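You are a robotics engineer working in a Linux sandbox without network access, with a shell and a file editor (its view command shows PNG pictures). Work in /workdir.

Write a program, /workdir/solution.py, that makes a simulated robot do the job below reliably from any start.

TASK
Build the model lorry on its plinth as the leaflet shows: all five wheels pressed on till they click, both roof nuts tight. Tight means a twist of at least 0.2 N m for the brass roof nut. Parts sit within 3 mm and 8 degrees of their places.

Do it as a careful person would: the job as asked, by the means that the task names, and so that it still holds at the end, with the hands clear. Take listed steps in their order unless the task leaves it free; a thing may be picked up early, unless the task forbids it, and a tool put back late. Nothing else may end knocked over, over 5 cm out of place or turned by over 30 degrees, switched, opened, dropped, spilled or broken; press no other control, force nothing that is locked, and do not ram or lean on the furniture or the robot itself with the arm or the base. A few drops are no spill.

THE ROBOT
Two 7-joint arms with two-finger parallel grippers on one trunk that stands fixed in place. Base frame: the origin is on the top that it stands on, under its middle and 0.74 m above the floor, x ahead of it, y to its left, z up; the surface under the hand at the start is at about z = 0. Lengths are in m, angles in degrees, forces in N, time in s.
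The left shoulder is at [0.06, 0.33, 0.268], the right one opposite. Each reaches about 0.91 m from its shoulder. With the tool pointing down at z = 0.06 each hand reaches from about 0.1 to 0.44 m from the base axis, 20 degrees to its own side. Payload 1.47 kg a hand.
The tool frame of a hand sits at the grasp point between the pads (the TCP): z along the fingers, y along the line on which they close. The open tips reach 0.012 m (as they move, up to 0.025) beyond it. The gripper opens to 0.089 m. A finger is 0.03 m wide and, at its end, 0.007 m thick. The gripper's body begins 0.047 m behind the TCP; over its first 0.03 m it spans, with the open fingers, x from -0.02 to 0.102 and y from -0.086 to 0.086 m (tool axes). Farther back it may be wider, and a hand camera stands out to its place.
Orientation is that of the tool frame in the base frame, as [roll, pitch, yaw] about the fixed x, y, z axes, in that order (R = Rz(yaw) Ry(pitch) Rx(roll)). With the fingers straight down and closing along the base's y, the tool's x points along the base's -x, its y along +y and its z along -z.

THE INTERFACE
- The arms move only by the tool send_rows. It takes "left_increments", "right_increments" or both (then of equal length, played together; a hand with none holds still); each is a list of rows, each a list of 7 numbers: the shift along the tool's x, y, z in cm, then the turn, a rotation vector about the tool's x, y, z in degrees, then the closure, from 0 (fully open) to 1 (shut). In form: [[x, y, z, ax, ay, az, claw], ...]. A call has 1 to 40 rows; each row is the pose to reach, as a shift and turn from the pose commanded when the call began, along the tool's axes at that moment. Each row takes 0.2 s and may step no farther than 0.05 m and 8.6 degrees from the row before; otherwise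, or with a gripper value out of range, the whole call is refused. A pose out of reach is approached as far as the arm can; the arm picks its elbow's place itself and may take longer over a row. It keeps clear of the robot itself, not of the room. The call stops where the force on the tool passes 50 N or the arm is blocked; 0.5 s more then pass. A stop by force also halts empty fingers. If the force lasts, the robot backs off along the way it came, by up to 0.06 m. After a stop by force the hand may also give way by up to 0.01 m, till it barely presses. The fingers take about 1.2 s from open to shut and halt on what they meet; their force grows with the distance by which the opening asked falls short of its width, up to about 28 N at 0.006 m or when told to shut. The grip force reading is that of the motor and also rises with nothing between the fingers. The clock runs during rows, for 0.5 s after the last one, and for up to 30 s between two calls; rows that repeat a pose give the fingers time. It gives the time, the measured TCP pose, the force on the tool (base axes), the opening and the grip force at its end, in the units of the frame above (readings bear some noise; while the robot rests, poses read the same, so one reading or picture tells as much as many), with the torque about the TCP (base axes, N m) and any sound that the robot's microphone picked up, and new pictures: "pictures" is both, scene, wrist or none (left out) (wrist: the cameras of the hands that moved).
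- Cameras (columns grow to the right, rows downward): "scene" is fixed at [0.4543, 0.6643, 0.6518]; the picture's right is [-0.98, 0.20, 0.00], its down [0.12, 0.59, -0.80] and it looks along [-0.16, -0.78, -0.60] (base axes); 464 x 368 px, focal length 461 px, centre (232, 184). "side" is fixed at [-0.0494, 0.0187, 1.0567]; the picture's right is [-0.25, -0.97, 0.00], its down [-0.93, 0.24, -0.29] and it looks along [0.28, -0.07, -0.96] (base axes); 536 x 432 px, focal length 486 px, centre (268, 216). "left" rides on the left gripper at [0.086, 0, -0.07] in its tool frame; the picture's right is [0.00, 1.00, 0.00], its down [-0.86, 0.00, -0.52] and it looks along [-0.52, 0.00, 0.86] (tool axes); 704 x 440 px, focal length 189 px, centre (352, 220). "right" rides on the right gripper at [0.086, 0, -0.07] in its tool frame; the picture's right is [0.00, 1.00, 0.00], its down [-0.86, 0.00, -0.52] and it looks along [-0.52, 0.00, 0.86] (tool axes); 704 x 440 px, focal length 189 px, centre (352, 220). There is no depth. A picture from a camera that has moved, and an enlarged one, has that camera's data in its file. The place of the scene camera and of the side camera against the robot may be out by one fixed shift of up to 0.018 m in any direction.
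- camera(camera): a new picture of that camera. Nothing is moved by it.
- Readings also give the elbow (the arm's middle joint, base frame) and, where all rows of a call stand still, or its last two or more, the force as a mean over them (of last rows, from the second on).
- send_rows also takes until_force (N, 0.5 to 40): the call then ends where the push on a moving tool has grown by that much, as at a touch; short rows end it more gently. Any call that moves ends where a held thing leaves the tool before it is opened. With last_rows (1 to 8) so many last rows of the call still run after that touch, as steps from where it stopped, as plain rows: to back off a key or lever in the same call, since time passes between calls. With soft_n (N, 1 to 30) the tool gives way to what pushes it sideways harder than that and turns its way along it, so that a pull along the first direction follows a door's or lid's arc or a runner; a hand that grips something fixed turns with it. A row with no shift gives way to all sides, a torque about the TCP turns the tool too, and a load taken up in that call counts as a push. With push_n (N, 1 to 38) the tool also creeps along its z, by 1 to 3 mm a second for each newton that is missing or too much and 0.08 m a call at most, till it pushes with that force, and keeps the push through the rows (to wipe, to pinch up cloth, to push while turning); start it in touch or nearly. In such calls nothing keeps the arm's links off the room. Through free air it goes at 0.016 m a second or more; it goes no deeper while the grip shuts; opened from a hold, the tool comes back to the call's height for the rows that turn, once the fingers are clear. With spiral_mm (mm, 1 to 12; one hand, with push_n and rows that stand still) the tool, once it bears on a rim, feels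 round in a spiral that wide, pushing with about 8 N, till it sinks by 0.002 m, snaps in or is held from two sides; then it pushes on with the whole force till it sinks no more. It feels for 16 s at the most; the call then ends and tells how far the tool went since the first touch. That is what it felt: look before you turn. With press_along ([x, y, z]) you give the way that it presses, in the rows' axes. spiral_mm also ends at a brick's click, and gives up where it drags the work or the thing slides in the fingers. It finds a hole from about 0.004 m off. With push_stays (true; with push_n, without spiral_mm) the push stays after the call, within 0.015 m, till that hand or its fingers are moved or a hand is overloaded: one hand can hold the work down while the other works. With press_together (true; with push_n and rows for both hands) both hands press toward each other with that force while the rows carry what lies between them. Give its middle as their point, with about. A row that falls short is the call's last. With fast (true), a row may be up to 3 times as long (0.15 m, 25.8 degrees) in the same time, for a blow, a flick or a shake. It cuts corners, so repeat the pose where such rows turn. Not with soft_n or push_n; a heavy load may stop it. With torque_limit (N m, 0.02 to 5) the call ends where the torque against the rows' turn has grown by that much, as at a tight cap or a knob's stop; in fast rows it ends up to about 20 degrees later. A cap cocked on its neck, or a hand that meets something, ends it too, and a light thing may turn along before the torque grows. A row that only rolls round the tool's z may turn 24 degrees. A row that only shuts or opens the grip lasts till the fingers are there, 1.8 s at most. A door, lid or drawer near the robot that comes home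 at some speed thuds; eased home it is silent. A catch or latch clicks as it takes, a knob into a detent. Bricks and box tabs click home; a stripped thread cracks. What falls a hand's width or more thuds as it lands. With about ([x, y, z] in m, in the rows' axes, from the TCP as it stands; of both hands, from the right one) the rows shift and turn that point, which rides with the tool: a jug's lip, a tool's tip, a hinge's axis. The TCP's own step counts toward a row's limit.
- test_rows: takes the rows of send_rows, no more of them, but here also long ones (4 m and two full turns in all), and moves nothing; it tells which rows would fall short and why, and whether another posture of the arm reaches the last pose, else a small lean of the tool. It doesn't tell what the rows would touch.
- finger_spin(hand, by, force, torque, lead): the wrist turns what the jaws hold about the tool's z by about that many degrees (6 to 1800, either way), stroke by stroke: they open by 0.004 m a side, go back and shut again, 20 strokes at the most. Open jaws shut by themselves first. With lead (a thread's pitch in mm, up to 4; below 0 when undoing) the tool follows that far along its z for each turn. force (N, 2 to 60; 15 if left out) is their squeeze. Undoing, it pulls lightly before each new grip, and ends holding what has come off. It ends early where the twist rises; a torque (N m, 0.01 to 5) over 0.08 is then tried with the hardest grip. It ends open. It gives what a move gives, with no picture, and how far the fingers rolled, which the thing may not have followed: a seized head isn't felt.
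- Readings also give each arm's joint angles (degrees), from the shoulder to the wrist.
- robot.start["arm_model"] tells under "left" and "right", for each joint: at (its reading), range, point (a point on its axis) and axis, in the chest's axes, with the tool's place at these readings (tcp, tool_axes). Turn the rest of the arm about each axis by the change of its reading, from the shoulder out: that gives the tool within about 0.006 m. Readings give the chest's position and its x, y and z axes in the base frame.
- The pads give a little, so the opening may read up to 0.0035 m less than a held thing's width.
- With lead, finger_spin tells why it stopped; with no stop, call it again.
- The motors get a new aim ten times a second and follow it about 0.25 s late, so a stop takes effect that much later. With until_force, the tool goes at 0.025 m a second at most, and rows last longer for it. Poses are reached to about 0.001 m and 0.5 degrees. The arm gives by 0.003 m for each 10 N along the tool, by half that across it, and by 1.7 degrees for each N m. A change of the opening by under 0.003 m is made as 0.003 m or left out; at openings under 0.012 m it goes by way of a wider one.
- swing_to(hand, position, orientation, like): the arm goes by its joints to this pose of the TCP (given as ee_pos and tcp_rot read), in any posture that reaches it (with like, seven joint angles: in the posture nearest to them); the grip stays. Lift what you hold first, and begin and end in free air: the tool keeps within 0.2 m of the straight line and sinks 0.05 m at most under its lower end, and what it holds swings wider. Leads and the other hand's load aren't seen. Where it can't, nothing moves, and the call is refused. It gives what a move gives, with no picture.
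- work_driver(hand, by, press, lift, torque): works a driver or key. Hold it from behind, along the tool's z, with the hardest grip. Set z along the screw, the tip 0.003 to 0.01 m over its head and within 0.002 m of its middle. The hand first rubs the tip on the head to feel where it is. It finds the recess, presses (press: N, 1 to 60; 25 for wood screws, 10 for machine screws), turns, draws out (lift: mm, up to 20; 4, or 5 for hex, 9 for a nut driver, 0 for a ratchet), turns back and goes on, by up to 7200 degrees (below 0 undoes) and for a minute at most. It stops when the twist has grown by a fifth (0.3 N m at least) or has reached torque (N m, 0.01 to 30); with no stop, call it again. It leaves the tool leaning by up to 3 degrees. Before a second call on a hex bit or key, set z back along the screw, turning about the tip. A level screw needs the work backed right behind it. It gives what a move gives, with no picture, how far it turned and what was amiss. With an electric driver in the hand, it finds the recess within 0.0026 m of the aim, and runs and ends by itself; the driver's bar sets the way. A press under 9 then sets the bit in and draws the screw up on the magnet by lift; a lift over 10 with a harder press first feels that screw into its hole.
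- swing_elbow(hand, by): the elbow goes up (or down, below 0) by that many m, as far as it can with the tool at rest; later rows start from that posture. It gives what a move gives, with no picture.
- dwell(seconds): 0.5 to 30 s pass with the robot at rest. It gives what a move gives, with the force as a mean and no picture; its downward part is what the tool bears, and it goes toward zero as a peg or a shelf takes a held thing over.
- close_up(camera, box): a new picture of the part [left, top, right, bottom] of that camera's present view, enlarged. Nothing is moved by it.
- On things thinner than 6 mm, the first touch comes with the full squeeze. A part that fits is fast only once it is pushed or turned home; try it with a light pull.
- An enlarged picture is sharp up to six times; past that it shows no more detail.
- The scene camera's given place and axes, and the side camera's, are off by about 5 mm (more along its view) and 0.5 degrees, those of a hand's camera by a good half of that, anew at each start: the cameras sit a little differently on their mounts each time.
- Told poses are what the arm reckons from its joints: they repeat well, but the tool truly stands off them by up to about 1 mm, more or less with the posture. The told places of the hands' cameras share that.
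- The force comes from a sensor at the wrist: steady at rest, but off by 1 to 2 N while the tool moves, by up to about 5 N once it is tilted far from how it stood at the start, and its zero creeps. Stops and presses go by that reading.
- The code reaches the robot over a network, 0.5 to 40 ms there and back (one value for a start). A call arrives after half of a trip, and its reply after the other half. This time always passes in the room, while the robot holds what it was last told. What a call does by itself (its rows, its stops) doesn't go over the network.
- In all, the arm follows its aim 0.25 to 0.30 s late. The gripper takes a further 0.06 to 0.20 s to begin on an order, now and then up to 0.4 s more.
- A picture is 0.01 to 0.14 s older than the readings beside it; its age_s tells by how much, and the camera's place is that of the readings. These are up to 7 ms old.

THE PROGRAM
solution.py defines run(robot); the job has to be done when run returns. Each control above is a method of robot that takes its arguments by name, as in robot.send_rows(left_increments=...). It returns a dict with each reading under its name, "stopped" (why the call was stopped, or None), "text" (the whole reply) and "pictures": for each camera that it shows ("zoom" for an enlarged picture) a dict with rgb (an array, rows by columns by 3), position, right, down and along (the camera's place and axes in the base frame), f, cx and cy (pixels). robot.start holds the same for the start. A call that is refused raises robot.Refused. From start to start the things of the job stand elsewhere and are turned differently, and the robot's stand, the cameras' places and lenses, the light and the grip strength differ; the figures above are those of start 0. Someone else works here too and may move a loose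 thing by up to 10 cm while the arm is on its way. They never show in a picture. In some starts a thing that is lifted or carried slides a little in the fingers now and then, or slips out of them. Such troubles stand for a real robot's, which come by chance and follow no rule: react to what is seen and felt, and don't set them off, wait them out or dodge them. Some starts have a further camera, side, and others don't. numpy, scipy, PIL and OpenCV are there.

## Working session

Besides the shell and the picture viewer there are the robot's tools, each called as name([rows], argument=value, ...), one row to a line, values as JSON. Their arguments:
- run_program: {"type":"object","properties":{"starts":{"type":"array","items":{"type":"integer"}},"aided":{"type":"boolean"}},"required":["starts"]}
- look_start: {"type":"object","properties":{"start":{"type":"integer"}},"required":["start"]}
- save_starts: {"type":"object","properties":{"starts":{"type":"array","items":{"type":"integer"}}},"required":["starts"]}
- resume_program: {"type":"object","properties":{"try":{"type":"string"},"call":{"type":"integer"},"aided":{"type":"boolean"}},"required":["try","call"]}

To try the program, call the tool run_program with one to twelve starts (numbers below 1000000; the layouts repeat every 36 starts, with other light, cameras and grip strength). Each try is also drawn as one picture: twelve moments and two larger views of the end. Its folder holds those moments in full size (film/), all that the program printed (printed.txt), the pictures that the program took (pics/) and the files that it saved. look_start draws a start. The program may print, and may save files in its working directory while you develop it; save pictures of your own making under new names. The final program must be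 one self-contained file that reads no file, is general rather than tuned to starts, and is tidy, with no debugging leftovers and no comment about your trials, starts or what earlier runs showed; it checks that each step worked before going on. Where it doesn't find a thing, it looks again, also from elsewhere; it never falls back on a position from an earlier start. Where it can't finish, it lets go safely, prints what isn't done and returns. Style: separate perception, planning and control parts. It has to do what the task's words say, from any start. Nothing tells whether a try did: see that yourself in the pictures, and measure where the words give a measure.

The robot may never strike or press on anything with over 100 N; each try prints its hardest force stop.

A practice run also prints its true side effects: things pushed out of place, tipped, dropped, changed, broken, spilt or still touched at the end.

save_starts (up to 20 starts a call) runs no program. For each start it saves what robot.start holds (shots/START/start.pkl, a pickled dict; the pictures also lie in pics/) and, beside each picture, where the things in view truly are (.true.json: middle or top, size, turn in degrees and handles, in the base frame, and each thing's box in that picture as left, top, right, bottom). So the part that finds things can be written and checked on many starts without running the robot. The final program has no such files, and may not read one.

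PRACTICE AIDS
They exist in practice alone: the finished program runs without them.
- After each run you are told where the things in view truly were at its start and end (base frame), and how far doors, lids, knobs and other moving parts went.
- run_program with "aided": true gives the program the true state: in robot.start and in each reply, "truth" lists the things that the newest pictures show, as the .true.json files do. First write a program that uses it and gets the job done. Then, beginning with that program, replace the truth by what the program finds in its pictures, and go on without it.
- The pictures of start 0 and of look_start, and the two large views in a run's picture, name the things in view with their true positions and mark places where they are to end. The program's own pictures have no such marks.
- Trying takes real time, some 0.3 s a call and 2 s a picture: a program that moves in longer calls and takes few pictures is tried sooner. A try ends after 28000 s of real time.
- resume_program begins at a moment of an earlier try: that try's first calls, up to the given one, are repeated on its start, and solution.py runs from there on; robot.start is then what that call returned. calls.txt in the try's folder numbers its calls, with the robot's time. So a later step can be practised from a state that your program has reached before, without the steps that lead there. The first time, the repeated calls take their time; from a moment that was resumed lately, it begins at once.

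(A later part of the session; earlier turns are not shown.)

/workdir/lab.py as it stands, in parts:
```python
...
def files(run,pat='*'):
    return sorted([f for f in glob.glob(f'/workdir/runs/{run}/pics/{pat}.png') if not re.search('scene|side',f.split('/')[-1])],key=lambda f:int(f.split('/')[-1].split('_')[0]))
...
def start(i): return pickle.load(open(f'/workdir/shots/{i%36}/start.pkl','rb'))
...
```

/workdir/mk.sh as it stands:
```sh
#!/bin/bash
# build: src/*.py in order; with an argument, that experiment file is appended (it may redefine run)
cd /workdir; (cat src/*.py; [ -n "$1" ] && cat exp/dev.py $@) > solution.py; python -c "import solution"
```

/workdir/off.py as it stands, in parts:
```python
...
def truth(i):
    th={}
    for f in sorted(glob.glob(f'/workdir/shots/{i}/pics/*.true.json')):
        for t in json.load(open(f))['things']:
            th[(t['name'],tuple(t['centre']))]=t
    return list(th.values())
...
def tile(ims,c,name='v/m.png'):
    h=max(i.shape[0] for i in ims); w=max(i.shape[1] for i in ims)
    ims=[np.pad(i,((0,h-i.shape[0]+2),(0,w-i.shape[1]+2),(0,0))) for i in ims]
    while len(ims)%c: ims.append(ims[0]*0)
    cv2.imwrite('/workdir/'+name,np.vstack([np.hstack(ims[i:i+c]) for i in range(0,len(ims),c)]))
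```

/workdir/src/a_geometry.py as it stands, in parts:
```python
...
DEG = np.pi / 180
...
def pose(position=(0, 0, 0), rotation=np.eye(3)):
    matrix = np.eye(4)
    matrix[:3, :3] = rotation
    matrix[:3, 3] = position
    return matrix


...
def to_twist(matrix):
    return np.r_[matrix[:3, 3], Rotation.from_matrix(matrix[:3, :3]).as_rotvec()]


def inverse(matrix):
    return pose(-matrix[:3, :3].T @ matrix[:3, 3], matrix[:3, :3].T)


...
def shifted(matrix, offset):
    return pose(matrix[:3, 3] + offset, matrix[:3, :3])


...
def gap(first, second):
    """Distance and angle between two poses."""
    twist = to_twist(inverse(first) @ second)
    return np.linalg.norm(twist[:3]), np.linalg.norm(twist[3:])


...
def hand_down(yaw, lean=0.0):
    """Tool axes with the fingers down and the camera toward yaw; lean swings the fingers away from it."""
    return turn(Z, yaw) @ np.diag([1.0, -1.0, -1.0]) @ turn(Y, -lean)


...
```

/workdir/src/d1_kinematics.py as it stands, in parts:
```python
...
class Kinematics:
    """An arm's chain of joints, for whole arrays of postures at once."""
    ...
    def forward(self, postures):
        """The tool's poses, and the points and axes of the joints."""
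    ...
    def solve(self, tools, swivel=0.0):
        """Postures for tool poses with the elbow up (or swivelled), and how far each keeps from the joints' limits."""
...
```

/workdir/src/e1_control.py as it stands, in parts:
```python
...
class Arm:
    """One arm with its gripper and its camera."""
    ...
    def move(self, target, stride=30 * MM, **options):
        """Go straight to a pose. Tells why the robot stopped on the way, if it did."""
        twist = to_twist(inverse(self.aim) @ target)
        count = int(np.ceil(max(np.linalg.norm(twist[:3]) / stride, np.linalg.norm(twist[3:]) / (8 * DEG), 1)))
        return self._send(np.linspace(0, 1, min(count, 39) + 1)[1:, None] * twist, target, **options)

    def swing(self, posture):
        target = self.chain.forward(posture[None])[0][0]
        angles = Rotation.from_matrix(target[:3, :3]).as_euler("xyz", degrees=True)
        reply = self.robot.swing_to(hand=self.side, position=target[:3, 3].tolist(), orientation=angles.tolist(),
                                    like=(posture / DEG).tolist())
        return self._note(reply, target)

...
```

```bash
cd /workdir && cat src/d1_kinematics.py src/e1_control.py exp/dev.py lab.py; cat exp/m9.py
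```

```text
# ======================================================================================
# Planning
# ======================================================================================

class Kinematics:
    """An arm's chain of joints, for whole arrays of postures at once."""

    UPRIGHT = np.array([0, -10, 0, 115, 0, 75, 0]) * DEG

    def __init__(self, start, side):
        model = start["arm_model"][side]
        chest = np.array(start["chest position"])
        self.zero = np.array(model["at"]) * DEG
        self.limits = np.array(model["range"]).T * DEG
        self.points = np.array(model["point"]) + chest
        self.axes = unit(np.array(model["axis"]))
        self.tool = pose(np.array(model["tcp"]) + chest, straighten(np.transpose(model["tool_axes"])))
        self.shoulder = self.points[0]

    def forward(self, postures):
        """The tool's poses, and the points and axes of the joints."""
        frames = np.tile(np.eye(4), (len(postures), 1, 1))
        points, axes = [], []
        for point, axis, angles in zip(self.points, self.axes, (postures - self.zero).T):
            points.append(frames[:, :3, :3] @ point + frames[:, :3, 3])
            axes.append(frames[:, :3, :3] @ axis)
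            links = np.tile(np.eye(4), (len(postures), 1, 1))
            links[:, :3, :3] = turn(axis, angles[:, None])
            links[:, :3, 3] = point - links[:, :3, :3] @ point
            frames = frames @ links
        return frames @ self.tool, np.stack(points, 1), np.stack(axes, 1)

    def solve(self, tools, swivel=0.0):
        """Postures for tool poses with the elbow up (or swivelled), and how far each keeps from the joints' limits."""
        tools = np.asarray(tools)
        postures = np.tile(self.UPRIGHT, (len(tools), 1))
        seeds = self.forward(postures)[0]
        have, want = (where[:, :2, 3] - self.shoulder[:2] for where in (seeds, tools))
        sweep = wrap(np.arctan2(want[:, 1], want[:, 0]) - np.arctan2(have[:, 1], have[:, 0]))
        postures[:, 0], postures[:, 2] = sweep * self.axes[0, 2], swivel
        seeds, _, axes = self.forward(postures)
        roll = Rotation.from_matrix(tools[:, :3, :3] @ seeds[:, :3, :3].transpose(0, 2, 1)).as_rotvec()
        postures[:, 6] = (roll * axes[:, 6]).sum(1)
        free = [0, 1, 3, 4, 5, 6]
        for _ in range(25):
            reached, points, axes = self.forward(postures)
            turns = Rotation.from_matrix(tools[:, :3, :3] @ reached[:, :3, :3].transpose(0, 2, 1)).as_rotvec()
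            misses = np.c_[tools[:, :3, 3] - reached[:, :3, 3], turns]
            slopes = np.concatenate([np.cross(axes, reached[:, None, :3, 3] - points), axes], 2)[:, free]
            steps = np.linalg.solve(slopes @ slopes.transpose(0, 2, 1) + 1e-5 * np.eye(6), slopes @ misses[..., None])
            postures[:, free] += steps[..., 0] / np.maximum(1, np.abs(steps).max(1) / 0.35)
        postures[:, 6] = wrap(postures[:, 6])
        room = np.minimum(postures - self.limits[0], self.limits[1] - postures).min(1)
        return postures, np.where(np.abs(misses).max(1) < 1e-4, room, -np.inf)


# ======================================================================================
# Control
# ======================================================================================

class Setback(Exception):
    """Something went wrong that a fresh attempt may mend."""


class Arm:
    """One arm with its gripper and its camera."""

    def __init__(self, robot, side):
        self.robot = robot
        self.side = side
        self.chain = Kinematics(robot.start, side)
        self.reading = robot.start
        self.aim = self.tool
        self.claw = 0.0
        self.mount = CAMERA
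        self.heard = ""

    @property
    def tool(self):
        axes = Rotation.from_euler("xyz", self.reading[self.side + "_tcp_rot"], degrees=True).as_matrix()
        return pose(self.reading[self.side + "_ee_pos"], axes)

    @property
    def posture(self):
        return np.array(self.reading[self.side + "_joint angles"]) * DEG

    @property
    def opening(self):
        return self.reading[self.side + "_grip_width"]

    @property
    def force(self):
        return np.array(self.reading[self.side + "_wrist_force"])

    @property
    def torque(self):
        return np.array(self.reading[self.side + "_ft_torque"])

    def _note(self, reply, aim):
        """Keep a reply, and the pose from which the robot will count the next rows."""
        self.reading = reply
        self.heard += str(reply.get("heard", ""))
        self.aim = self.tool if aim is None or reply["stopped"] or gap(aim, self.tool)[0] > 12 * MM else aim
        return reply["stopped"]

    def _send(self, twists, aim, **options):
        rows = [[*map(float, twist[:3] * 100), *map(float, twist[3:] / DEG), self.claw] for twist in twists]
        return self._note(self.robot.send_rows(**{self.side + "_increments": rows}, **options), aim)

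    def move(self, target, stride=30 * MM, **options):
        """Go straight to a pose. Tells why the robot stopped on the way, if it did."""
        twist = to_twist(inverse(self.aim) @ target)
        count = int(np.ceil(max(np.linalg.norm(twist[:3]) / stride, np.linalg.norm(twist[3:]) / (8 * DEG), 1)))
        return self._send(np.linspace(0, 1, min(count, 39) + 1)[1:, None] * twist, target, **options)

    def swing(self, posture):
        target = self.chain.forward(posture[None])[0][0]
        angles = Rotation.from_matrix(target[:3, :3]).as_euler("xyz", degrees=True)
        reply = self.robot.swing_to(hand=self.side, position=target[:3, 3].tolist(), orientation=angles.tolist(),
                                    like=(posture / DEG).tolist())
        return self._note(reply, target)

    def grip(self, opening):
        self.claw = float(np.clip(1 - opening / FULL_OPENING, 0, 1))
        self._send(np.zeros((2, 6)), self.aim)

    def _view(self, picture):
        return View(picture["rgb"], self.tool @ self.mount, picture["f"], (picture["cx"] - 0.5, picture["cy"] - 0.5),
                    [(draw_hand(self.opening), self.tool, -1.5 * MM)])

    def look(self):
        return self._view(self.robot.camera(camera=self.side)["pictures"][self.side])

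    def look_at(self, points):
        """An enlarged picture that takes in the points."""
        whole = self.robot.start["pictures"][self.side]
        size = np.array(whole["rgb"].shape[1::-1])
        local = carry(inverse(self.tool @ self.mount), points)
        pixels = (whole["cx"], whole["cy"]) + whole["f"] * local[:, :2] / np.maximum(local[:, 2:], 0.01)
        low, high = np.clip([pixels.min(0), pixels.max(0)], 0, size)
        half = size / 2 * np.clip(((high - low) / size).max(), 1 / 6, 1)
        middle = np.clip((low + high) / 2, half, size - half)
        box = np.rint(np.r_[middle - half, middle + half]).astype(int).tolist()
        return self._view(self.robot.close_up(camera=self.side, box=box)["pictures"]["zoom"])


import pickle, time
np.set_printoptions(precision=4, suppress=True, linewidth=170)
VIEWS = []
_view0 = Arm._view
def _logged(self, picture):
    v = _view0(self, picture)
    VIEWS.append(dict(clock=self.reading['clock'], side=self.side, tool=self.tool, opening=self.opening, mount=self.mount,
                      f=v.focal, centre=v.centre, sum=int(picture['rgb'][::7, ::7].sum()), posture=self.posture))
    pickle.dump(VIEWS, open('views.pkl', 'wb'))
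    return v
Arm._view = _logged
"""offline helpers on top of the built solution"""
import sys,glob,json,pickle,time,re,os,importlib
sys.path.insert(0,'/workdir')
import numpy as np, cv2
from solution import *
from off import tile, truth
np.set_printoptions(precision=4,suppress=True,linewidth=170)
def load(f,opening=FULL_OPENING):
    j=json.load(open(f[:-3]+'json')); im=cv2.imread(f)[...,::-1].copy()
    cam=pose(j['position'],straighten(np.transpose([j['right'],j['down'],j['along']])))
    v=View(im,cam,j['f'],(j['cx']-.5,j['cy']-.5),[(draw_hand(opening),cam@inverse(CAMERA),-1.5*MM)]); v.name=f.split('/')[-1][:-4]; return v
def files(run,pat='*'):
    return sorted([f for f in glob.glob(f'/workdir/runs/{run}/pics/{pat}.png') if not re.search('scene|side',f.split('/')[-1])],key=lambda f:int(f.split('/')[-1].split('_')[0]))
def bgr(v): return v.rgb[...,::-1].copy()
def overlay(im,v,shape,T,col=(0,255,255)):
    for p in v.edges(shape,T)[1]: im[int(round(p[1])),int(round(p[0]))]=col
    return im
def start(i): return pickle.load(open(f'/workdir/shots/{i%36}/start.pkl','rb'))
def views(run):
    L=pickle.load(open(glob.glob(f'/workdir/runs/{run}/**/views.pkl',recursive=True)[0],'rb')); ims={}
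    for f in files(run):
        im=cv2.imread(f)[...,::-1].copy(); ims[int(im[::7,::7].sum())]=(f,im)
    out=[]
    for d in L:
        if d['sum'] not in ims: continue
        f,im=ims[d['sum']]; v=View(im,d['tool']@d['mount'],d['f'],d['centre'],[(draw_hand(d['opening']),d['tool'],-1.5*MM)]); v.name=f.split('/')[-1][:-4]; v.d=d; out.append(v)
    return out
from lab import *
ALL=views('014_start36'); M=pickle.load(open('exp/X36.pkl','rb'))
V=[v for s in M for v in [v for v in ALL if v.d['side']==s][:2]]
par=dict(a=14.3,d=1.0,b=15.,t=7.,c=8.,u=13.5,e=0.4,g=21.)
def fingers(w,a,d,b,t,c,u,e,g):
    h,tip=w/2/MM,tip_reach(w)/MM; s=Shape(0.4937)
    for y in (-1,1):
        s.line((-10,y*h,tip-d),(10,y*h,tip-d)); s.line((-a,y*h,tip-5),(-a,y*h,tip-28))
        s.line((b,y*(h+t),tip-2.5),(b,y*(h+t),tip-11)); s.line((b,y*(h+3),tip-e),(b,y*(h+6),tip-e))
        s.line((c,y*(h+u),tip-12),(c,y*(h+u),tip-22))
    s.line((g,-15,-47),(g,15,-47))
    return s
for v in V: v.camera=M[v.d['side']]; v.blockers=[]
names=list(par); x=np.r_[[par[k] for k in names],np.zeros(12)]
TT=lambda x,v: from_twist(x[-12:].reshape(2,6)[int(v.d['side']=='right')]/1000)
for reach in (14,8,5,3,3):
    D=[]
    for v in V:
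        w=v.d['opening']; s=fingers(w,*x[:-12]); P,px,n=v.edges(s,TT(x,v)); idx=[np.flatnonzero((s.points==p).all(1))[0] for p in P]
        o,st=v.contrast(px,n,reach); b=(st*np.exp(-.5*(o/reach)**2)).argmax(1); i=np.arange(len(b)); D.append((v,w,idx,px+n*o[i,b][:,None],n,st[i,b]))
    def res(y):
        r=[((v.project(carry(TT(y,v),fingers(w,*y[:-12]).points)[idx])-q)*n).sum(1)*st for v,w,idx,q,n,st in D]
        return np.r_[np.concatenate(r),(y[-12:].reshape(2,6)*[3,3,3,.6,.6,.6]).ravel()]
    s=least_squares(res,x,loss='soft_l1',f_scale=max(.3,reach/8)); x=s.x
print(dict(zip(names,x.round(2).tolist())),x[-12:].reshape(2,6),np.median(np.abs(s.fun)))
tile([overlay((255*(bgr(v)/255)**.55).astype(np.uint8),v,fingers(v.d['opening'],*x[:-12]),TT(x,v),(0,0,255)) for v in V],2)
for v in V:
    T=np.eye(4); v.camera=CAMERA
    for r in (6,2,1): f=fit_edges(fingers(v.d['opening'],*x[:-12]),T,[v],np.array([5e-3]*3+[.01]*3),r*MM); T=f.pose
    print(v.d['opening'],to_twist(M[v.d['side']]@inverse(CAMERA)@T)*1000,round(f.support,2))
```

```bash
cd /workdir && ./mk.sh && cat > exp/m10.py <<'EOF'
from lab import *
s=start(0); k=Kinematics(s,'right')
T,P,A=k.forward(np.zeros((1,7))); print(P[0]-k.shoulder*[1,1,0]); print(A[0]); print(T[0]); print(k.limits/DEG)
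print(s.keys())
for i in range(36):
    t=truth(i); ch=[x for x in t if 'chassis' in x['name']][0]; c=np.array(ch['centre'][:2])
    L,R=np.array([.06,.33]),np.array([.06,-.33])
    dl=lambda p:np.linalg.norm(np.array(p[:2])-L); dr=lambda p:np.linalg.norm(np.array(p[:2])-R)
    odd=[f"{x['name'][:9]}({dl(x['centre']):.2f},{dr(x['centre']):.2f})" for x in t if not .23<dr(x['centre'])<.70 and x is not ch]
    print(i,f"ch {dl(c):.2f} {dr(c):.2f}",' '.join(odd))
print([x['name'] for x in truth(0)])
EOF
python -m exp.m10
```

```text
[[ 0.      0.      0.2681]
 [ 0.      0.      0.2681]
 [ 0.      0.      0.5611]
 [ 0.0525 -0.      0.5611]
 [-0.0251  0.      0.9036]
 [-0.0251  0.      0.9036]
 [-0.101   0.      1.0005]]
[[ 0.      0.      1.    ]
 [-0.      1.      0.    ]
 [-0.      0.      1.    ]
 [ 0.      1.     -0.    ]
 [-0.0001  0.      1.    ]
 [-0.      1.     -0.    ]
 [-0.0002  0.      1.    ]]
[[-1.      0.0001 -0.0002 -0.0411]
 [-0.0001 -1.      0.     -0.3299]
 [-0.0002  0.      1.      1.1503]
 [ 0.      0.      0.      1.    ]]
[[-175. -116. -175.   -3. -175.  -95. -175.]
 [ 175.  118.  175.  181.  175.  178.  175.]]
dict_keys(['stopped', 'text', 'clock', 'left_ee_pos', 'left_tcp_rot', 'left_wrist_force', 'left_ft_torque', 'left_grip_width', 'left_gripper_force', 'left_joint angles', 'left_elbow', 'right_ee_pos', 'right_tcp_rot', 'right_wrist_force', 'right_ft_torque', 'right_grip_width', 'right_gripper_force', 'right_joint angles', 'right_elbow', 'chest position', 'chest axes', 'pictures', 'arm_model'])
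0 ch 0.53 0.35 teal side(0.69,0.22) steering (0.48,0.21)
1 ch 0.52 0.21 teal side(0.64,0.14) teal side(0.65,0.18) cream tai(0.67,0.21)
2 ch 0.72 0.25 teal bonn(0.71,0.13) teal side(0.80,0.14) teal side(0.81,0.15) cream tai(0.81,0.17) lorry whe(0.52,0.21)
3 ch 0.48 0.44 small clo(0.25,0.71) brass rad(0.45,0.77) lorry whe(0.36,0.72) brass roo(0.62,0.14)
4 ch 0.43 0.28 wooden lo(0.64,0.17)
5 ch 0.76 0.28 steering (0.70,0.15)
6 ch 0.45 0.31 red cab s(0.40,0.74) teal side(0.67,0.16) teal side(0.68,0.19) cream tai(0.68,0.23)
7 ch 0.78 0.32 lorry whe(0.48,0.22) lorry whe(0.55,0.16) lorry whe(0.56,0.20) brass roo(0.78,0.20)
8 ch 0.41 0.41 teal bonn(0.33,0.72) cream cab(0.49,0.23) teal side(0.59,0.14) teal side(0.60,0.16) cream tai(0.62,0.19)
9 ch 0.72 0.17 
10 ch 0.46 0.43 red cab s(0.30,0.70) teal side(0.57,0.18) teal side(0.57,0.21)
11 ch 0.48 0.41 teal side(0.52,0.20) teal side(0.52,0.23)
12 ch 0.45 0.34 brass rad(0.52,0.73) teal side(0.62,0.21) steering (0.59,0.84)
13 ch 0.48 0.41 teal side(0.57,0.16) teal side(0.57,0.19) cream tai(0.58,0.23)
14 ch 0.47 0.25 teal side(0.79,0.21) teal side(0.78,0.23)
15 ch 0.36 0.36 brass rad(0.35,0.74) wooden lo(0.76,0.21) teal side(0.60,0.13) teal side(0.61,0.17) cream tai(0.61,0.20)
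16 ch 0.31 0.38 wooden lo(0.52,0.16)
17 ch 0.52 0.41 wooden lo(0.44,0.22) teal side(0.68,0.20)
18 ch 0.48 0.41 teal side(0.67,0.20)
19 ch 0.46 0.33 small clo(0.35,0.73)
20 ch 0.51 0.24 teal bonn(0.52,0.72)
21 ch 0.48 0.41 teal bonn(0.44,0.77) teal side(0.68,0.19) teal side(0.67,0.22)
22 ch 0.41 0.34 teal bonn(0.31,0.75) brass rad(0.45,0.83) wooden lo(0.72,0.18) teal side(0.54,0.12) teal side(0.54,0.14) cream tai(0.55,0.16)
23 ch 0.74 0.30 small clo(0.58,0.11) red cab s(0.52,0.18) wooden lo(0.73,0.16) teal side(0.84,0.19) teal side(0.85,0.21)
24 ch 0.42 0.31 red cab s(0.40,0.77) teal side(0.64,0.13) teal side(0.64,0.17) cream tai(0.64,0.20)
25 ch 0.31 0.44 small clo(0.59,0.76) brass rad(0.43,0.81) red cab s(0.46,0.70) teal side(0.58,0.13) teal side(0.59,0.16) cream tai(0.60,0.19)
26 ch 0.41 0.41 small clo(0.38,0.70) wooden lo(0.70,0.23) teal side(0.54,0.18) teal side(0.55,0.20) cream tai(0.57,0.22) steering (0.44,0.82)
27 ch 0.83 0.21 lorry whe(0.60,0.18) lorry whe(0.62,0.22)
28 ch 0.43 0.36 teal side(0.65,0.22)
29 ch 0.36 0.40 teal bonn(0.54,0.78) red cab s(0.39,0.71) teal side(0.69,0.19) teal side(0.69,0.22)
30 ch 0.43 0.29 cream cab(0.54,0.79) teal side(0.64,0.19) teal side(0.66,0.22)
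31 ch 0.37 0.32 red cab s(0.39,0.72) wooden lo(0.63,0.13) steering (0.50,0.74)
32 ch 0.40 0.33 red cab s(0.46,0.76) teal side(0.64,0.15) teal side(0.66,0.19) cream tai(0.67,0.22)
33 ch 0.86 0.24 red cab s(0.62,0.14) cream cab(0.69,0.21)
34 ch 0.39 0.32 teal bonn(0.53,0.73) steering (0.54,0.82)
35 ch 0.48 0.41 teal side(0.63,0.14) teal side(0.62,0.17) cream tai(0.61,0.21) steering (0.37,0.73)
['lorry chassis', 'small clockwork unit', 'teal bonnet', 'brass radiator', 'red cab seat', 'cream cab roof', 'wooden load bed', 'teal sideboard', 'teal sideboard', 'cream tailboard', 'lorry wheel', 'lorry wheel', 'lorry wheel', 'lorry wheel', 'steering wheel', 'brass roof nut']
```

```bash
cd /workdir && python - <<'EOF'
import re
s=open('src/d1_kinematics.py').read()
s=s.replace('''    UPRIGHT = np.array([0, -10, 0, 115, 0, 75, 0]) * DEG
''','''    # Ways to hold the arm, each a typical posture and the joint that stays as it is there.
    # With the wrist turned over, the hand gets nearer to the arm's own foot.
    STYLES = (((0, -10, 0, 115, 0, 75, 0), 2), ((0, -10, 0, 135, 163, -50, 0), 4), ((0, -10, 0, 135, -163, -50, 0), 4))
''')
s=s.replace('''    def solve(self, tools, swivel=0.0):
        """Postures for tool poses with the elbow up (or swivelled), and how far each keeps from the joints' limits."""
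        tools = np.asarray(tools)
        postures = np.tile(self.UPRIGHT, (len(tools), 1))
''','''    def solve(self, tools, style=STYLES[0]):
        """Postures in one style for tool poses, and how far each keeps from the joints' limits."""
        tools = np.asarray(tools)
        postures = np.tile(np.multiply(style[0], DEG), (len(tools), 1))
''')
s=s.replace('''        postures[:, 0], postures[:, 2] = sweep * self.axes[0, 2], swivel
''','''        postures[:, 0] = sweep * self.axes[0, 2]
''')
s=s.replace("free = [0, 1, 3, 4, 5, 6]","free = np.arange(7) != style[1]")
open('src/d1_kinematics.py','w').write(s)
EOF
./mk.sh && cat > exp/m10.py <<'EOF'
from lab import *
s=start(0); k=Kinematics(s,'right')
for st in k.STYLES:
    T=[pose(k.shoulder*[1,1,0]+[r,0,z],hand_down(60*DEG)) for r,z in ((.12,.03),(.16,.03),(.2,.03),(.12,.21),(.2,.21),(.3,.21),(.45,.21))]
    q,room=k.solve(T,st); print((q/DEG).round(0),(room/DEG).round())
T,P,A=k.forward(np.array([[0,-20,0,60,0,50,0],[0,-30,0,80,0,60,90],[0,-25,0,85,0,90,90]])*DEG); print(T[:,:3,2:],P[:,4])
EOF
python -m exp.m10
```

```text
[[   0. -125.    0.  205.   -0.  100.  -60.]
 [   0.  -49.    0.  191.   -0.   38.  -60.]
 [   0.  -29.    0.  183.    0.   26.  -60.]
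 [   0.  -86.    0.  169.   -0.   96.  -60.]
 [   0.  -60.    0.  163.   -0.   77.  -60.]
 [   0.  -33.    0.  150.   -0.   63.  -60.]
 [   0.   -3.    0.  123.    0.   60.  -60.]] [-inf -10.  -2.  12.  18.  31.  58.]
[[  39.  -13.  -29.  170.  163.  -23.  146.]
 [  64.   -8.  -57.  162.  163.  -23.  143.]
 [ 113.   -7. -106.  154.  163.  -25.  142.]
 [  46.  -47.  -22.  156.  163.  -70.  157.]
 [  48.  -28.  -33.  142.  163.  -63.  146.]
 [  87.  -15.  -76.  123.  163.  -62.  140.]
 [ 158.  -30. -146.   85.  163.  -71.  134.]] [11. 12. 12. 12. 12. 12. 12.]
[[ -39.  -13.   29.  170. -163.  -23.   94.]
 [ -64.   -8.   57.  162. -163.  -23.   97.]
 [-113.   -7.  106.  154. -163.  -25.   98.]
 [ -46.  -47.   22.  156. -163.  -70.   83.]
 [ -48.  -28.   33.  142. -163.  -63.   94.]
 [ -87.  -15.   76.  123. -163.  -62.  100.]
 [-158.  -30.  146.   85. -163.  -71.  106.]] [11. 12. 12. 12. 12. 12. 12.]
[[[ 1.      0.4166]
  [ 0.     -0.3299]
  [ 0.0002  0.9496]]

 [[ 0.9398  0.4293]
  [ 0.     -0.3299]
  [-0.3419  0.8147]]

 [[ 0.5001  0.4308]
  [ 0.     -0.3299]
  [-0.8659  0.6186]]] [[ 0.1699 -0.3299  0.8736]
 [ 0.1715 -0.3299  0.8276]
 [ 0.2416 -0.3299  0.7942]]
```

```bash
cd /workdir && cat > exp/k2.py <<'EOF'
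def run(robot):
    L,R=Arm(robot,'left'),Arm(robot,'right')
    def go(a,q,tag):
        t=a.reading['clock']
        try:
            s=a.swing(q); print(tag,s,(a.posture/DEG).round(0),(q/DEG).round(0),round(a.reading['clock']-t,1))
        except robot.Refused as e: print(tag,'REFUSED',str(e)[:200])
    def at(a,r,z,yaw,st,b=0):
        return a.chain.solve([pose(a.chain.shoulder*[1,1,0]+[r*np.cos(b),r*np.sin(b),z],hand_down(yaw*DEG))],a.chain.STYLES[st])[0][0]
    go(L,at(L,.35,.45,-90,0),'Lvia'); go(L,np.array([0,-30,0,80,0,60,90])*DEG,'Lpark')
    go(R,at(R,.3,.3,90,0),'Rvia')
    def probe(tag):
        for z in (.2,.03):
            rows=[]
            for r in np.arange(.26,.07,-.01):
                t=to_twist(inverse(R.aim)@pose(R.chain.shoulder*[1,1,0]+[r,0,z],R.aim[:3,:3])); rows.append([*(t[:3]*100),*(t[3:]/DEG),0.5])
            x=robot.test_rows(right_increments=[list(map(float,r)) for r in rows])['text']; print(tag,z,x[:330])
    probe('normal90')
    for yaw in (60,100,170):
        go(R,at(R,.22,.22,yaw,2),f'flip{yaw}'); probe(f'flip{yaw}')
    go(R,at(R,.22,.22,30,2),'flip30')
    go(R,at(R,.14,.22,30,2),'flip30near')
    print(R.move(shifted(R.aim,[0,0,-.1])),(R.posture/DEG).round(0),gap(R.aim,R.tool))
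    print(R.move(shifted(R.aim,[0,0,.1])),(R.posture/DEG).round(0))
    go(R,at(R,.4,.22,30,0),'back')
    go(L,at(L,.4,.22,-90,0),'Lwork')
EOF
./mk.sh exp/k2.py
```

```text
(no output)
```

run_program(starts=[9])

```text
start 9: the program ran to its end; ended at 34 s after 20 calls; force stops 0; side effects: none; picture: runs/015_start9/film.png
truly, at the start (base frame, m): lorry chassis middle [0.22, -0.372, 0.067], turned -81.0 degrees; small clockwork unit middle [0.471, -0.276, 0.019], turned -36.0 degrees; teal bonnet middle [0.354, -0.419, 0.016], turned 79.0 degrees; brass radiator middle [0.566, -0.107, 0.021], turned -31.0 degrees; red cab seat middle [0.448, -0.062, 0.02], turned -47.0 degrees; cream cab roof middle [0.439, -0.455, 0.005], turned 15.0 degrees; wooden load bed middle [0.458, -0.666, 0.025], turned -177.0 degrees; teal sideboard middle [0.235, -0.644, 0.024], turned -84.0 degrees; teal sideboard middle [0.271, -0.64, 0.024], turned -84.0 degrees; cream tailboard middle [0.307, -0.636, 0.024], turned -84.0 degrees; lorry wheel middle [0.267, -0.107, 0.026], turned -67.0 degrees; lorry wheel middle [0.296, -0.177, 0.026], turned -67.0 degrees; lorry wheel middle [0.309, -0.089, 0.026], turned -67.0 degrees; lorry wheel middle [0.338, -0.159, 0.026], turned -67.0 degrees; steering wheel middle [0.311, -0.014, 0.005], turned 142.0 degrees; brass roof nut middle [0.36, -0.49, 0.007], turned 40.0 degrees
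truly, at the end (base frame, m): lorry chassis middle [0.22, -0.372, 0.067], turned -81.0 degrees; small clockwork unit middle [0.471, -0.276, 0.019], turned -36.0 degrees; teal bonnet middle [0.354, -0.419, 0.016], turned 79.0 degrees; brass radiator middle [0.566, -0.107, 0.021], turned -31.0 degrees; red cab seat middle [0.448, -0.062, 0.02], turned -47.0 degrees; cream cab roof middle [0.439, -0.455, 0.005], turned 15.0 degrees; wooden load bed middle [0.458, -0.666, 0.025], turned -177.0 degrees; teal sideboard middle [0.235, -0.644, 0.024], turned -84.0 degrees; teal sideboard middle [0.271, -0.64, 0.024], turned -84.0 degrees; cream tailboard middle [0.307, -0.636, 0.024], turned -84.0 degrees; lorry wheel middle [0.267, -0.107, 0.026], turned -67.0 degrees; lorry wheel middle [0.296, -0.177, 0.026], turned -67.0 degrees; lorry wheel middle [0.309, -0.089, 0.026], turned -67.0 degrees; lorry wheel middle [0.338, -0.159, 0.026], turned -67.0 degrees; steering wheel middle [0.311, -0.014, 0.005], turned 142.0 degrees; brass roof nut middle [0.36, -0.49, 0.007], turned 40.0 degrees
normal90 0.2 right hand would fall short: row 12, 13, 14, 15, 16, 17, 18, 19 (row 12: the arm would meet the robot's body; short by 0.008 m and 0.0 degrees; no clear posture reaches the last pose from here)
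normal90 0.03 right hand would fall short: row 10, 11, 12, 13, 14, 15, 16, 17, 18, 19 (row 10: joint 4 at its end (1 is at the shoulder); short by 0.01 m and 0.0 degrees; no clear posture reaches the last pose from here)
flip60 None [ -53.  -26.   38.  138. -162.  -64.   95.] [ -52.  -26.   38.  138. -163.  -64.   95.] 4.7
flip60 0.2 right hand would fall short: row 12, 13, 14, 15, 16, 17, 18, 19 (row 12: the arm would meet the robot's body; short by 0.01 m and 0.0 degrees; no clear posture reaches the last pose from here)
flip60 0.03 right hand would fall short: row 12, 13, 14, 15, 16, 17, 18, 19 (row 12: the arm would meet the robot's body; short by 0.01 m and 0.0 degrees; no clear posture reaches the last pose from here)
flip100 None [ -51.  -25.   37.  138. -163.  -64.   56.] [ -52.  -26.   38.  138. -163.  -64.   55.] 1.5
flip100 0.2 right hand would fall short: row 13, 14, 15, 16, 17, 18, 19 (row 13: the arm would meet the robot's body; short by 0.01 m and 0.0 degrees; no clear posture reaches the last pose from here)
flip100 0.03 right hand would fall short: row 11, 12, 13, 14, 15, 16, 17, 18, 19 (row 11: the arm would meet the robot's body; short by 0.01 m and 0.0 degrees; no clear posture reaches the last pose from here)
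flip170 None [ -50.  -25.   37.  138. -164.  -64.  -14.] [ -52.  -25.   38.  138. -163.  -64.  -15.] 2.2
flip170 0.2 right hand would fall short: row 9, 10, 11, 12, 13, 14, 15, 16, 17, 18, 19 (row 9: the arm would meet the robot's body; short by 0.01 m and 0.0 degrees; no clear posture reaches the last pose from here)
flip170 0.03 right hand would fall short: row 10, 11, 12, 13, 14, 15, 16, 17, 18, 19 (row 10: the arm would meet the robot's body; short by 0.011 m and 0.0 degrees; no clear posture reaches the last pose from here)
flip30 None [ -54.  -26.   39.  138. -162.  -64.  124.] [ -52.  -26.   38.  138. -163.  -64.  125.] 3.4
flip30near REFUSED it found no way there; nothing moved
None [ -57.  -15.   49.  147. -164.  -44.  130.] (np.float64(0.00041231056256166407), np.float64(0.0024682681423356806))
None [ -54.  -26.   39.  138. -162.  -64.  124.]
back None [ -1. -13.   1. 132.   0.  61. -30.] [ -0. -13.   0. 132.  -0.  61. -30.] 4.5
Lwork None [  4. -13.  -4. 132.  -1.  61. -89.] [  0. -13.   0. 132.   0.  61. -90.] 27.8
```

```bash
cd /workdir && head -5 runs/015_start9/printed.txt | cut -c1-300; cat runs/015_start9/calls.txt | cut -c1-150 | tail -22
```

```text
Lvia None [  1. -20.  -1. 100.   0. 100. -90.] [  0. -20.   0. 100.   0. 100. -90.] 1.9
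Lpark None [ -2. -30.   1.  80.   2.  60.  89.] [  0. -30.   0.  80.   0.  60.  90.] 4.2
Rvia None [  2. -35.  -1. 136.  -1.  79. -89.] [ -0. -35.   0. 137.   0.  79. -90.] 10.7
normal90 0.2 right hand would fall short: row 12, 13, 14, 15, 16, 17, 18, 19 (row 12: the arm would meet the robot's body; short by 0.008 m and 0.0 degrees; no clear posture reaches the last pose from here)
normal90 0.03 right hand would fall short: row 10, 11, 12, 13, 14, 15, 16, 17, 18, 19 (row 10: joint 4 at its end (1 is at the shoulder); short by 0.01 m and 0.0 degrees; no clear posture reaches the last pose from here)
1 1.9 s swing_to
2 6.1 s swing_to
3 10.7 s swing_to
4 10.7 s test_rows
5 10.7 s test_rows
6 15.4 s swing_to
7 15.4 s test_rows
8 15.4 s test_rows
9 16.9 s swing_to
10 16.9 s test_rows
11 16.9 s test_rows
12 19.1 s swing_to
13 19.1 s test_rows
14 19.1 s test_rows
15 22.5 s swing_to
16 23.8 s send_rows
17 25.1 s send_rows
18 29.6 s swing_to
19 33.9 s swing_to
```

View /workdir/runs/015_start9/film.png

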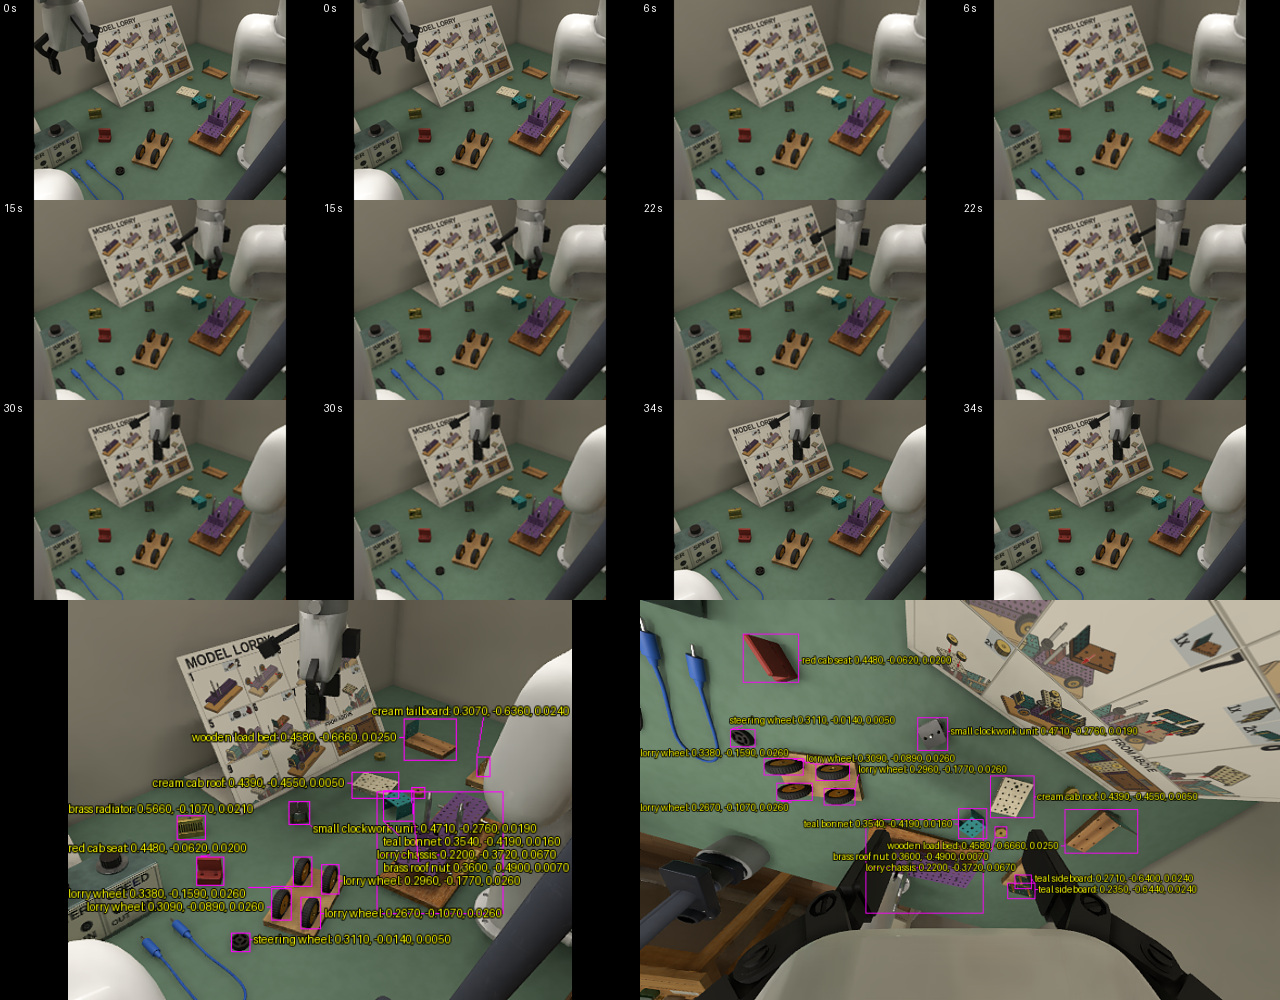

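```bash
cd /workdir
cat > exp/k2.py <<'EOF'
import re
def run(robot):
    L,R=Arm(robot,'left'),Arm(robot,'right')
    def at(a,r,z,yaw,st,b=0,lean=0):
        return a.chain.solve([pose(a.chain.shoulder*[1,1,0]+[r*np.cos(b),r*np.sin(b),z],hand_down(yaw*DEG,lean*DEG))],a.chain.STYLES[st])[0][0]
    L.swing(at(L,.35,.45,-90,0)); L.swing(np.array([0,-30,0,80,0,60,90])*DEG)
    R.swing(at(R,.3,.3,90,0))
    def probe(tag,pts,claw=.5):
        rows=[]
        for p in pts:
            t=to_twist(inverse(R.aim)@pose(p,R.aim[:3,:3])); rows.append([*(t[:3]*100),*(t[3:]/DEG),claw])
        x=robot.test_rows(right_increments=[list(map(float,r)) for r in rows])['text']
        m=re.search(r'\(row (\d+): (.*?); short by ([\d.]+)',x)
        print(tag,(pts[int(m[1])-1],m[2][:34],m[3]) if m else 'ok')
    sh=R.chain.shoulder*[1,1,0]
    for yaw,lean,st in ((0,30,0),(0,15,0),(160,-30,0),(45,30,0),(90,30,0),(90,-30,0),(20,0,2),(90,30,2),(45,15,2)):
        try: R.swing(at(R,.26,.24,yaw,st,0,lean))
        except robot.Refused as e: print('refused',yaw,lean,st); continue
        probe((yaw,lean,st),[sh+[r,0,.035] for r in np.arange(.26,.04,-.01)])
    for yaw in (0,90,-90):
        R.swing(at(R,.38,.24,yaw,0,1.0))
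        probe(('pole x',yaw),[np.array([r,0,.03]) for r in np.arange(.3,.04,-.01)])
        probe(('left col',yaw),[np.array([.06+r*.7,.33-r*.7,.03]) for r in np.arange(.3,.04,-.01)])
    R.swing(at(R,.26,.24,0,0,1.0))
    probe('pole y',[np.array([.03,-r,.03]) for r in np.arange(.12,.0,-.01)])
EOF
./mk.sh exp/k2.py
```

```text
(no output)
```

run_program(starts=[9])

```text
start 9: the program ran to its end; ended at 48 s after 32 calls; force stops 0; side effects: none; picture: runs/016_start9/film.png
truly, at the start (base frame, m): lorry chassis middle [0.22, -0.372, 0.067], turned -81.0 degrees; small clockwork unit middle [0.471, -0.276, 0.019], turned -36.0 degrees; teal bonnet middle [0.354, -0.419, 0.016], turned 79.0 degrees; brass radiator middle [0.566, -0.107, 0.021], turned -31.0 degrees; red cab seat middle [0.448, -0.062, 0.02], turned -47.0 degrees; cream cab roof middle [0.439, -0.455, 0.005], turned 15.0 degrees; wooden load bed middle [0.458, -0.666, 0.025], turned -177.0 degrees; teal sideboard middle [0.235, -0.644, 0.024], turned -84.0 degrees; teal sideboard middle [0.271, -0.64, 0.024], turned -84.0 degrees; cream tailboard middle [0.307, -0.636, 0.024], turned -84.0 degrees; lorry wheel middle [0.267, -0.107, 0.026], turned -67.0 degrees; lorry wheel middle [0.296, -0.177, 0.026], turned -67.0 degrees; lorry wheel middle [0.309, -0.089, 0.026], turned -67.0 degrees; lorry wheel middle [0.338, -0.159, 0.026], turned -67.0 degrees; steering wheel middle [0.311, -0.014, 0.005], turned 142.0 degrees; brass roof nut middle [0.36, -0.49, 0.007], turned 40.0 degrees
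truly, at the end (base frame, m): lorry chassis middle [0.22, -0.372, 0.067], turned -81.0 degrees; small clockwork unit middle [0.471, -0.276, 0.019], turned -36.0 degrees; teal bonnet middle [0.354, -0.419, 0.016], turned 79.0 degrees; brass radiator middle [0.566, -0.107, 0.021], turned -31.0 degrees; red cab seat middle [0.448, -0.062, 0.02], turned -47.0 degrees; cream cab roof middle [0.439, -0.455, 0.005], turned 15.0 degrees; wooden load bed middle [0.458, -0.666, 0.025], turned -177.0 degrees; teal sideboard middle [0.235, -0.644, 0.024], turned -84.0 degrees; teal sideboard middle [0.271, -0.64, 0.024], turned -84.0 degrees; cream tailboard middle [0.307, -0.636, 0.024], turned -84.0 degrees; lorry wheel middle [0.267, -0.107, 0.026], turned -67.0 degrees; lorry wheel middle [0.296, -0.177, 0.026], turned -67.0 degrees; lorry wheel middle [0.309, -0.089, 0.026], turned -67.0 degrees; lorry wheel middle [0.338, -0.159, 0.026], turned -67.0 degrees; steering wheel middle [0.311, -0.014, 0.005], turned 142.0 degrees; brass roof nut middle [0.36, -0.49, 0.007], turned 40.0 degrees
(0, 30, 0) (array([ 0.1401, -0.33  ,  0.035 ]), "the arm would meet the robot's bod", '0.006')
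(0, 15, 0) (array([ 0.1601, -0.33  ,  0.035 ]), "the arm would meet the robot's bod", '0.009')
(160, -30, 0) (array([ 0.1801, -0.33  ,  0.035 ]), "the arm would meet the robot's bod", '0.005')
(45, 30, 0) (array([ 0.1801, -0.33  ,  0.035 ]), "the arm would meet the robot's bod", '0.01')
(90, 30, 0) (array([ 0.2101, -0.33  ,  0.035 ]), "the arm would meet the robot's bod", '0.013')
(90, -30, 0) (array([ 0.2301, -0.33  ,  0.035 ]), "the arm would meet the robot's bod", '0.004')
(20, 0, 2) (array([ 0.2001, -0.33  ,  0.035 ]), "the arm would meet the robot's bod", '0.01')
(90, 30, 2) (array([ 0.2101, -0.33  ,  0.035 ]), "the arm would meet the robot's bod", '0.013')
(45, 15, 2) (array([ 0.1801, -0.33  ,  0.035 ]), "the arm would meet the robot's bod", '0.008')
('pole x', 0) (array([0.06, 0.  , 0.03]), "the arm would meet the robot's bod", '0.012')
('left col', 0) (array([0.151, 0.239, 0.03 ]), 'the arm would meet the other arm', '0.005')
('pole x', 90) (array([0.11, 0.  , 0.03]), "the arm would meet the robot's bod", '0.008')
('left col', 90) (array([0.151, 0.239, 0.03 ]), 'the arm would meet the other arm', '0.005')
('pole x', -90) (array([0.11, 0.  , 0.03]), "the arm would meet the robot's bod", '0.008')
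('left col', -90) (array([0.151, 0.239, 0.03 ]), 'the arm would meet the other arm', '0.006')
pole y (array([ 0.03, -0.1 ,  0.03]), "the arm would meet the robot's bod", '0.009')
```

```bash
cd /workdir && cat exp/s3.py | head -50; python - <<'EOF'
from lab import *
a=np.array([np.r_[start(i)['left_ee_pos'],start(i)['right_ee_pos']] for i in range(36)]); print(a.min(0),a.max(0))
print(np.array([start(i)['right_joint angles'] for i in range(0,36,5)]).round()); print(np.array([start(i)['left_joint angles'] for i in range(0,36,5)]).round())
print(set(tuple(np.round(start(i)['right_tcp_rot'],-1)%360) for i in range(36)))
print([f.split('/')[-1] for f in files('012_start9')])
EOF
cat exp/m8.py | head -40
```

```text
def run(robot):
    arms={s:Arm(robot,s) for s in ('left','right')}
    def to(a,T):
        q,room=a.chain.solve([T]); a.swing(q[0])
    def park(a): to(a,pose(a.chain.shoulder*[1,1,0]+[0.22,0,0.52],hand_down(np.sign(a.chain.shoulder[1])*-90*DEG)))
    park(arms['right'])
    for a,o in ((arms['left'],0),(arms['right'],100)):
        to(a,pose([0.3,a.chain.shoulder[1]*.6,0.3],hand_down((o-60)*DEG)))
        for w in (FULL_OPENING,0.05):
            a.grip(w); t=tip_reach(a.opening)
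            a.look_at(carry(a.tool,[[x,y*(w/2+0.012),z] for x in(-.017,.017) for y in(-1,1) for z in(t+.003,t-.04)]+[[0.024,0,-0.052]]))
        a.grip(FULL_OPENING)
        for x,y,z,yaw,lean in ((.33,-.12,.17,0,0),(.33,-.12,.17,90,0),(.33,-.12,.17,-90,0),(.33,-.12,.17,-170,0),(.35,-.2,.15,-70,0),(.31,-.03,.17,-70,25),(.33,-.12,.17,20,25),(.33,-.12,.19,-160,-20)):
            R=hand_down((yaw+o*.9)*DEG,lean*DEG)
            to(a,pose([x,y,z+.05],R)); a.move(pose([x,y,z],R))
            a.look_at(np.array([[.337+i*.07,-.117+j*.09,.056] for i in(-1,1) for j in(-1,1)]))
        C=pose([0.337,-0.117,0.056],turn(Z,-72.4*DEG)); a.grip(0.02)
        T=C@pose([0.06,0,tip_reach(0.02)],hand_down(0)); to(a,shifted(T,0.08*Z)); a.move(shifted(T,0.004*Z)); a.look_at(carry(C,[[0.03,-.03,0],[.11,.03,0]]))
        f0=a.force
        for d in (2,1,0,-1,-2,-3):
            a.move(shifted(T,d*MM*Z)); print(a.side,d,round((a.tool[2,3]-T[2,3])*1000,2),a.force-f0)
        a.move(shifted(T,0.12*Z)); a.grip(FULL_OPENING); park(a)
[ 0.3692 -0.0609  0.226   0.0679 -0.7305  0.2487] [ 0.5052  0.282   0.3478  0.4865 -0.1747  0.3563]
[[ -77.  -23.   51.  121.   18.   74.  146.]
 [ -88.  -15.   -1.  126.   -0.   69.   91.]
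 [  19.  -17.   -9.  131.   -3.   66. -168.]
 [  20.  -24.   -3.  126.   -1.   79. -162.]
 [ -94.  -58.   46.  123.   38.  102.  124.]
 [  36.  -16.  -12.  122.   -3.   74. -154.]
 [  31.  -34.  -16.  127.   -9.   86. -161.]
 [ -58.  -36.   45.  128.   25.   80.  156.]]
[[  40.   16.    5.   92.   -2.   72. -134.]
 [  28.    9.   13.   98.   -2.   73. -139.]
 [  40.   -7.  -12.  121.   -2.   66. -151.]
 [  39.  -15.  -14.  124.   -4.   71. -153.]
 [  25.   12.   18.   99.   -4.   70. -136.]
 [  89.  -25.  -73.  118.  -25.   72. -154.]
 [  32.   -7.   10.  109.    1.   78. -139.]
 [  40.  -11.   -0.  118.   -0.   73. -140.]]
{(np.float64(180.0), np.float64(0.0), np.float64(180.0))}
['000_left.png', '000_right.png', '004_right.png', '005_zoom.png', '006_zoom.png', '008_right.png', '009_zoom.png', '010_zoom.png', '015_left.png', '016_zoom.png', '017_zoom.png', '019_left.png', '020_zoom.png', '021_zoom.png']
from lab import *
ALL=views('014_start36'); sh=CHASSIS.shape; C0=pose([0.337,-0.117,0.056],turn(Z,-72.5*DEG)); out={}
for side,tz in (('left',-0.19),('right',0.95)):
    V=[v for v in ALL if v.d['side']==side]; obs=[]
    for v in V[2:]:
        T=C0
        for r in (5,2.5,1.2): f=fit_edges(sh,T,[v],np.array([3e-3]*3+[.015]*3),r*MM); T=f.pose
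        P,px,_=v.edges(sh,T); k=(P[:,2]>-1e-3)&(P[:,2]<1e-3); obs.append((v,v.camera.copy(),P[k][::5],px[k][::5]))
    def res(x):
        out=[]; o=x[10:].reshape(-1,6)
        for (v,cam,P,px),e in zip(obs,o):
            v.camera=cam@from_twist(x[:6]); C=C0@from_twist(np.r_[x[6:9],0,0,x[9]])@from_twist(e); out.append(((v.project(carry(C,P))-px)*v.pixel_size(C[:3,3])*1000).ravel()/np.sqrt(len(P))/0.02)
        return np.r_[np.concatenate(out),(o/[2e-4,2e-4,2e-4,1e-3,1e-3,1e-3]).ravel(),(x[8]+o[-1,2]-tz*MM)/3e-4]
    s=least_squares(res,np.zeros(10+6*len(obs)),x_scale=1e-3); print(side,s.x[:10]*1000,2*s.cost,'sd',np.sqrt(np.diag(np.linalg.inv(s.jac.T@s.jac)))[:10]*1000); print(s.x[10:].reshape(-1,6).std(0)*1000,'deck z at touch',(s.x[8]+s.x[-4])*1000,tz)
    out[side]=CAMERA@from_twist(s.x[:6])
pickle.dump(out,open('exp/X36.pkl','wb'))
```

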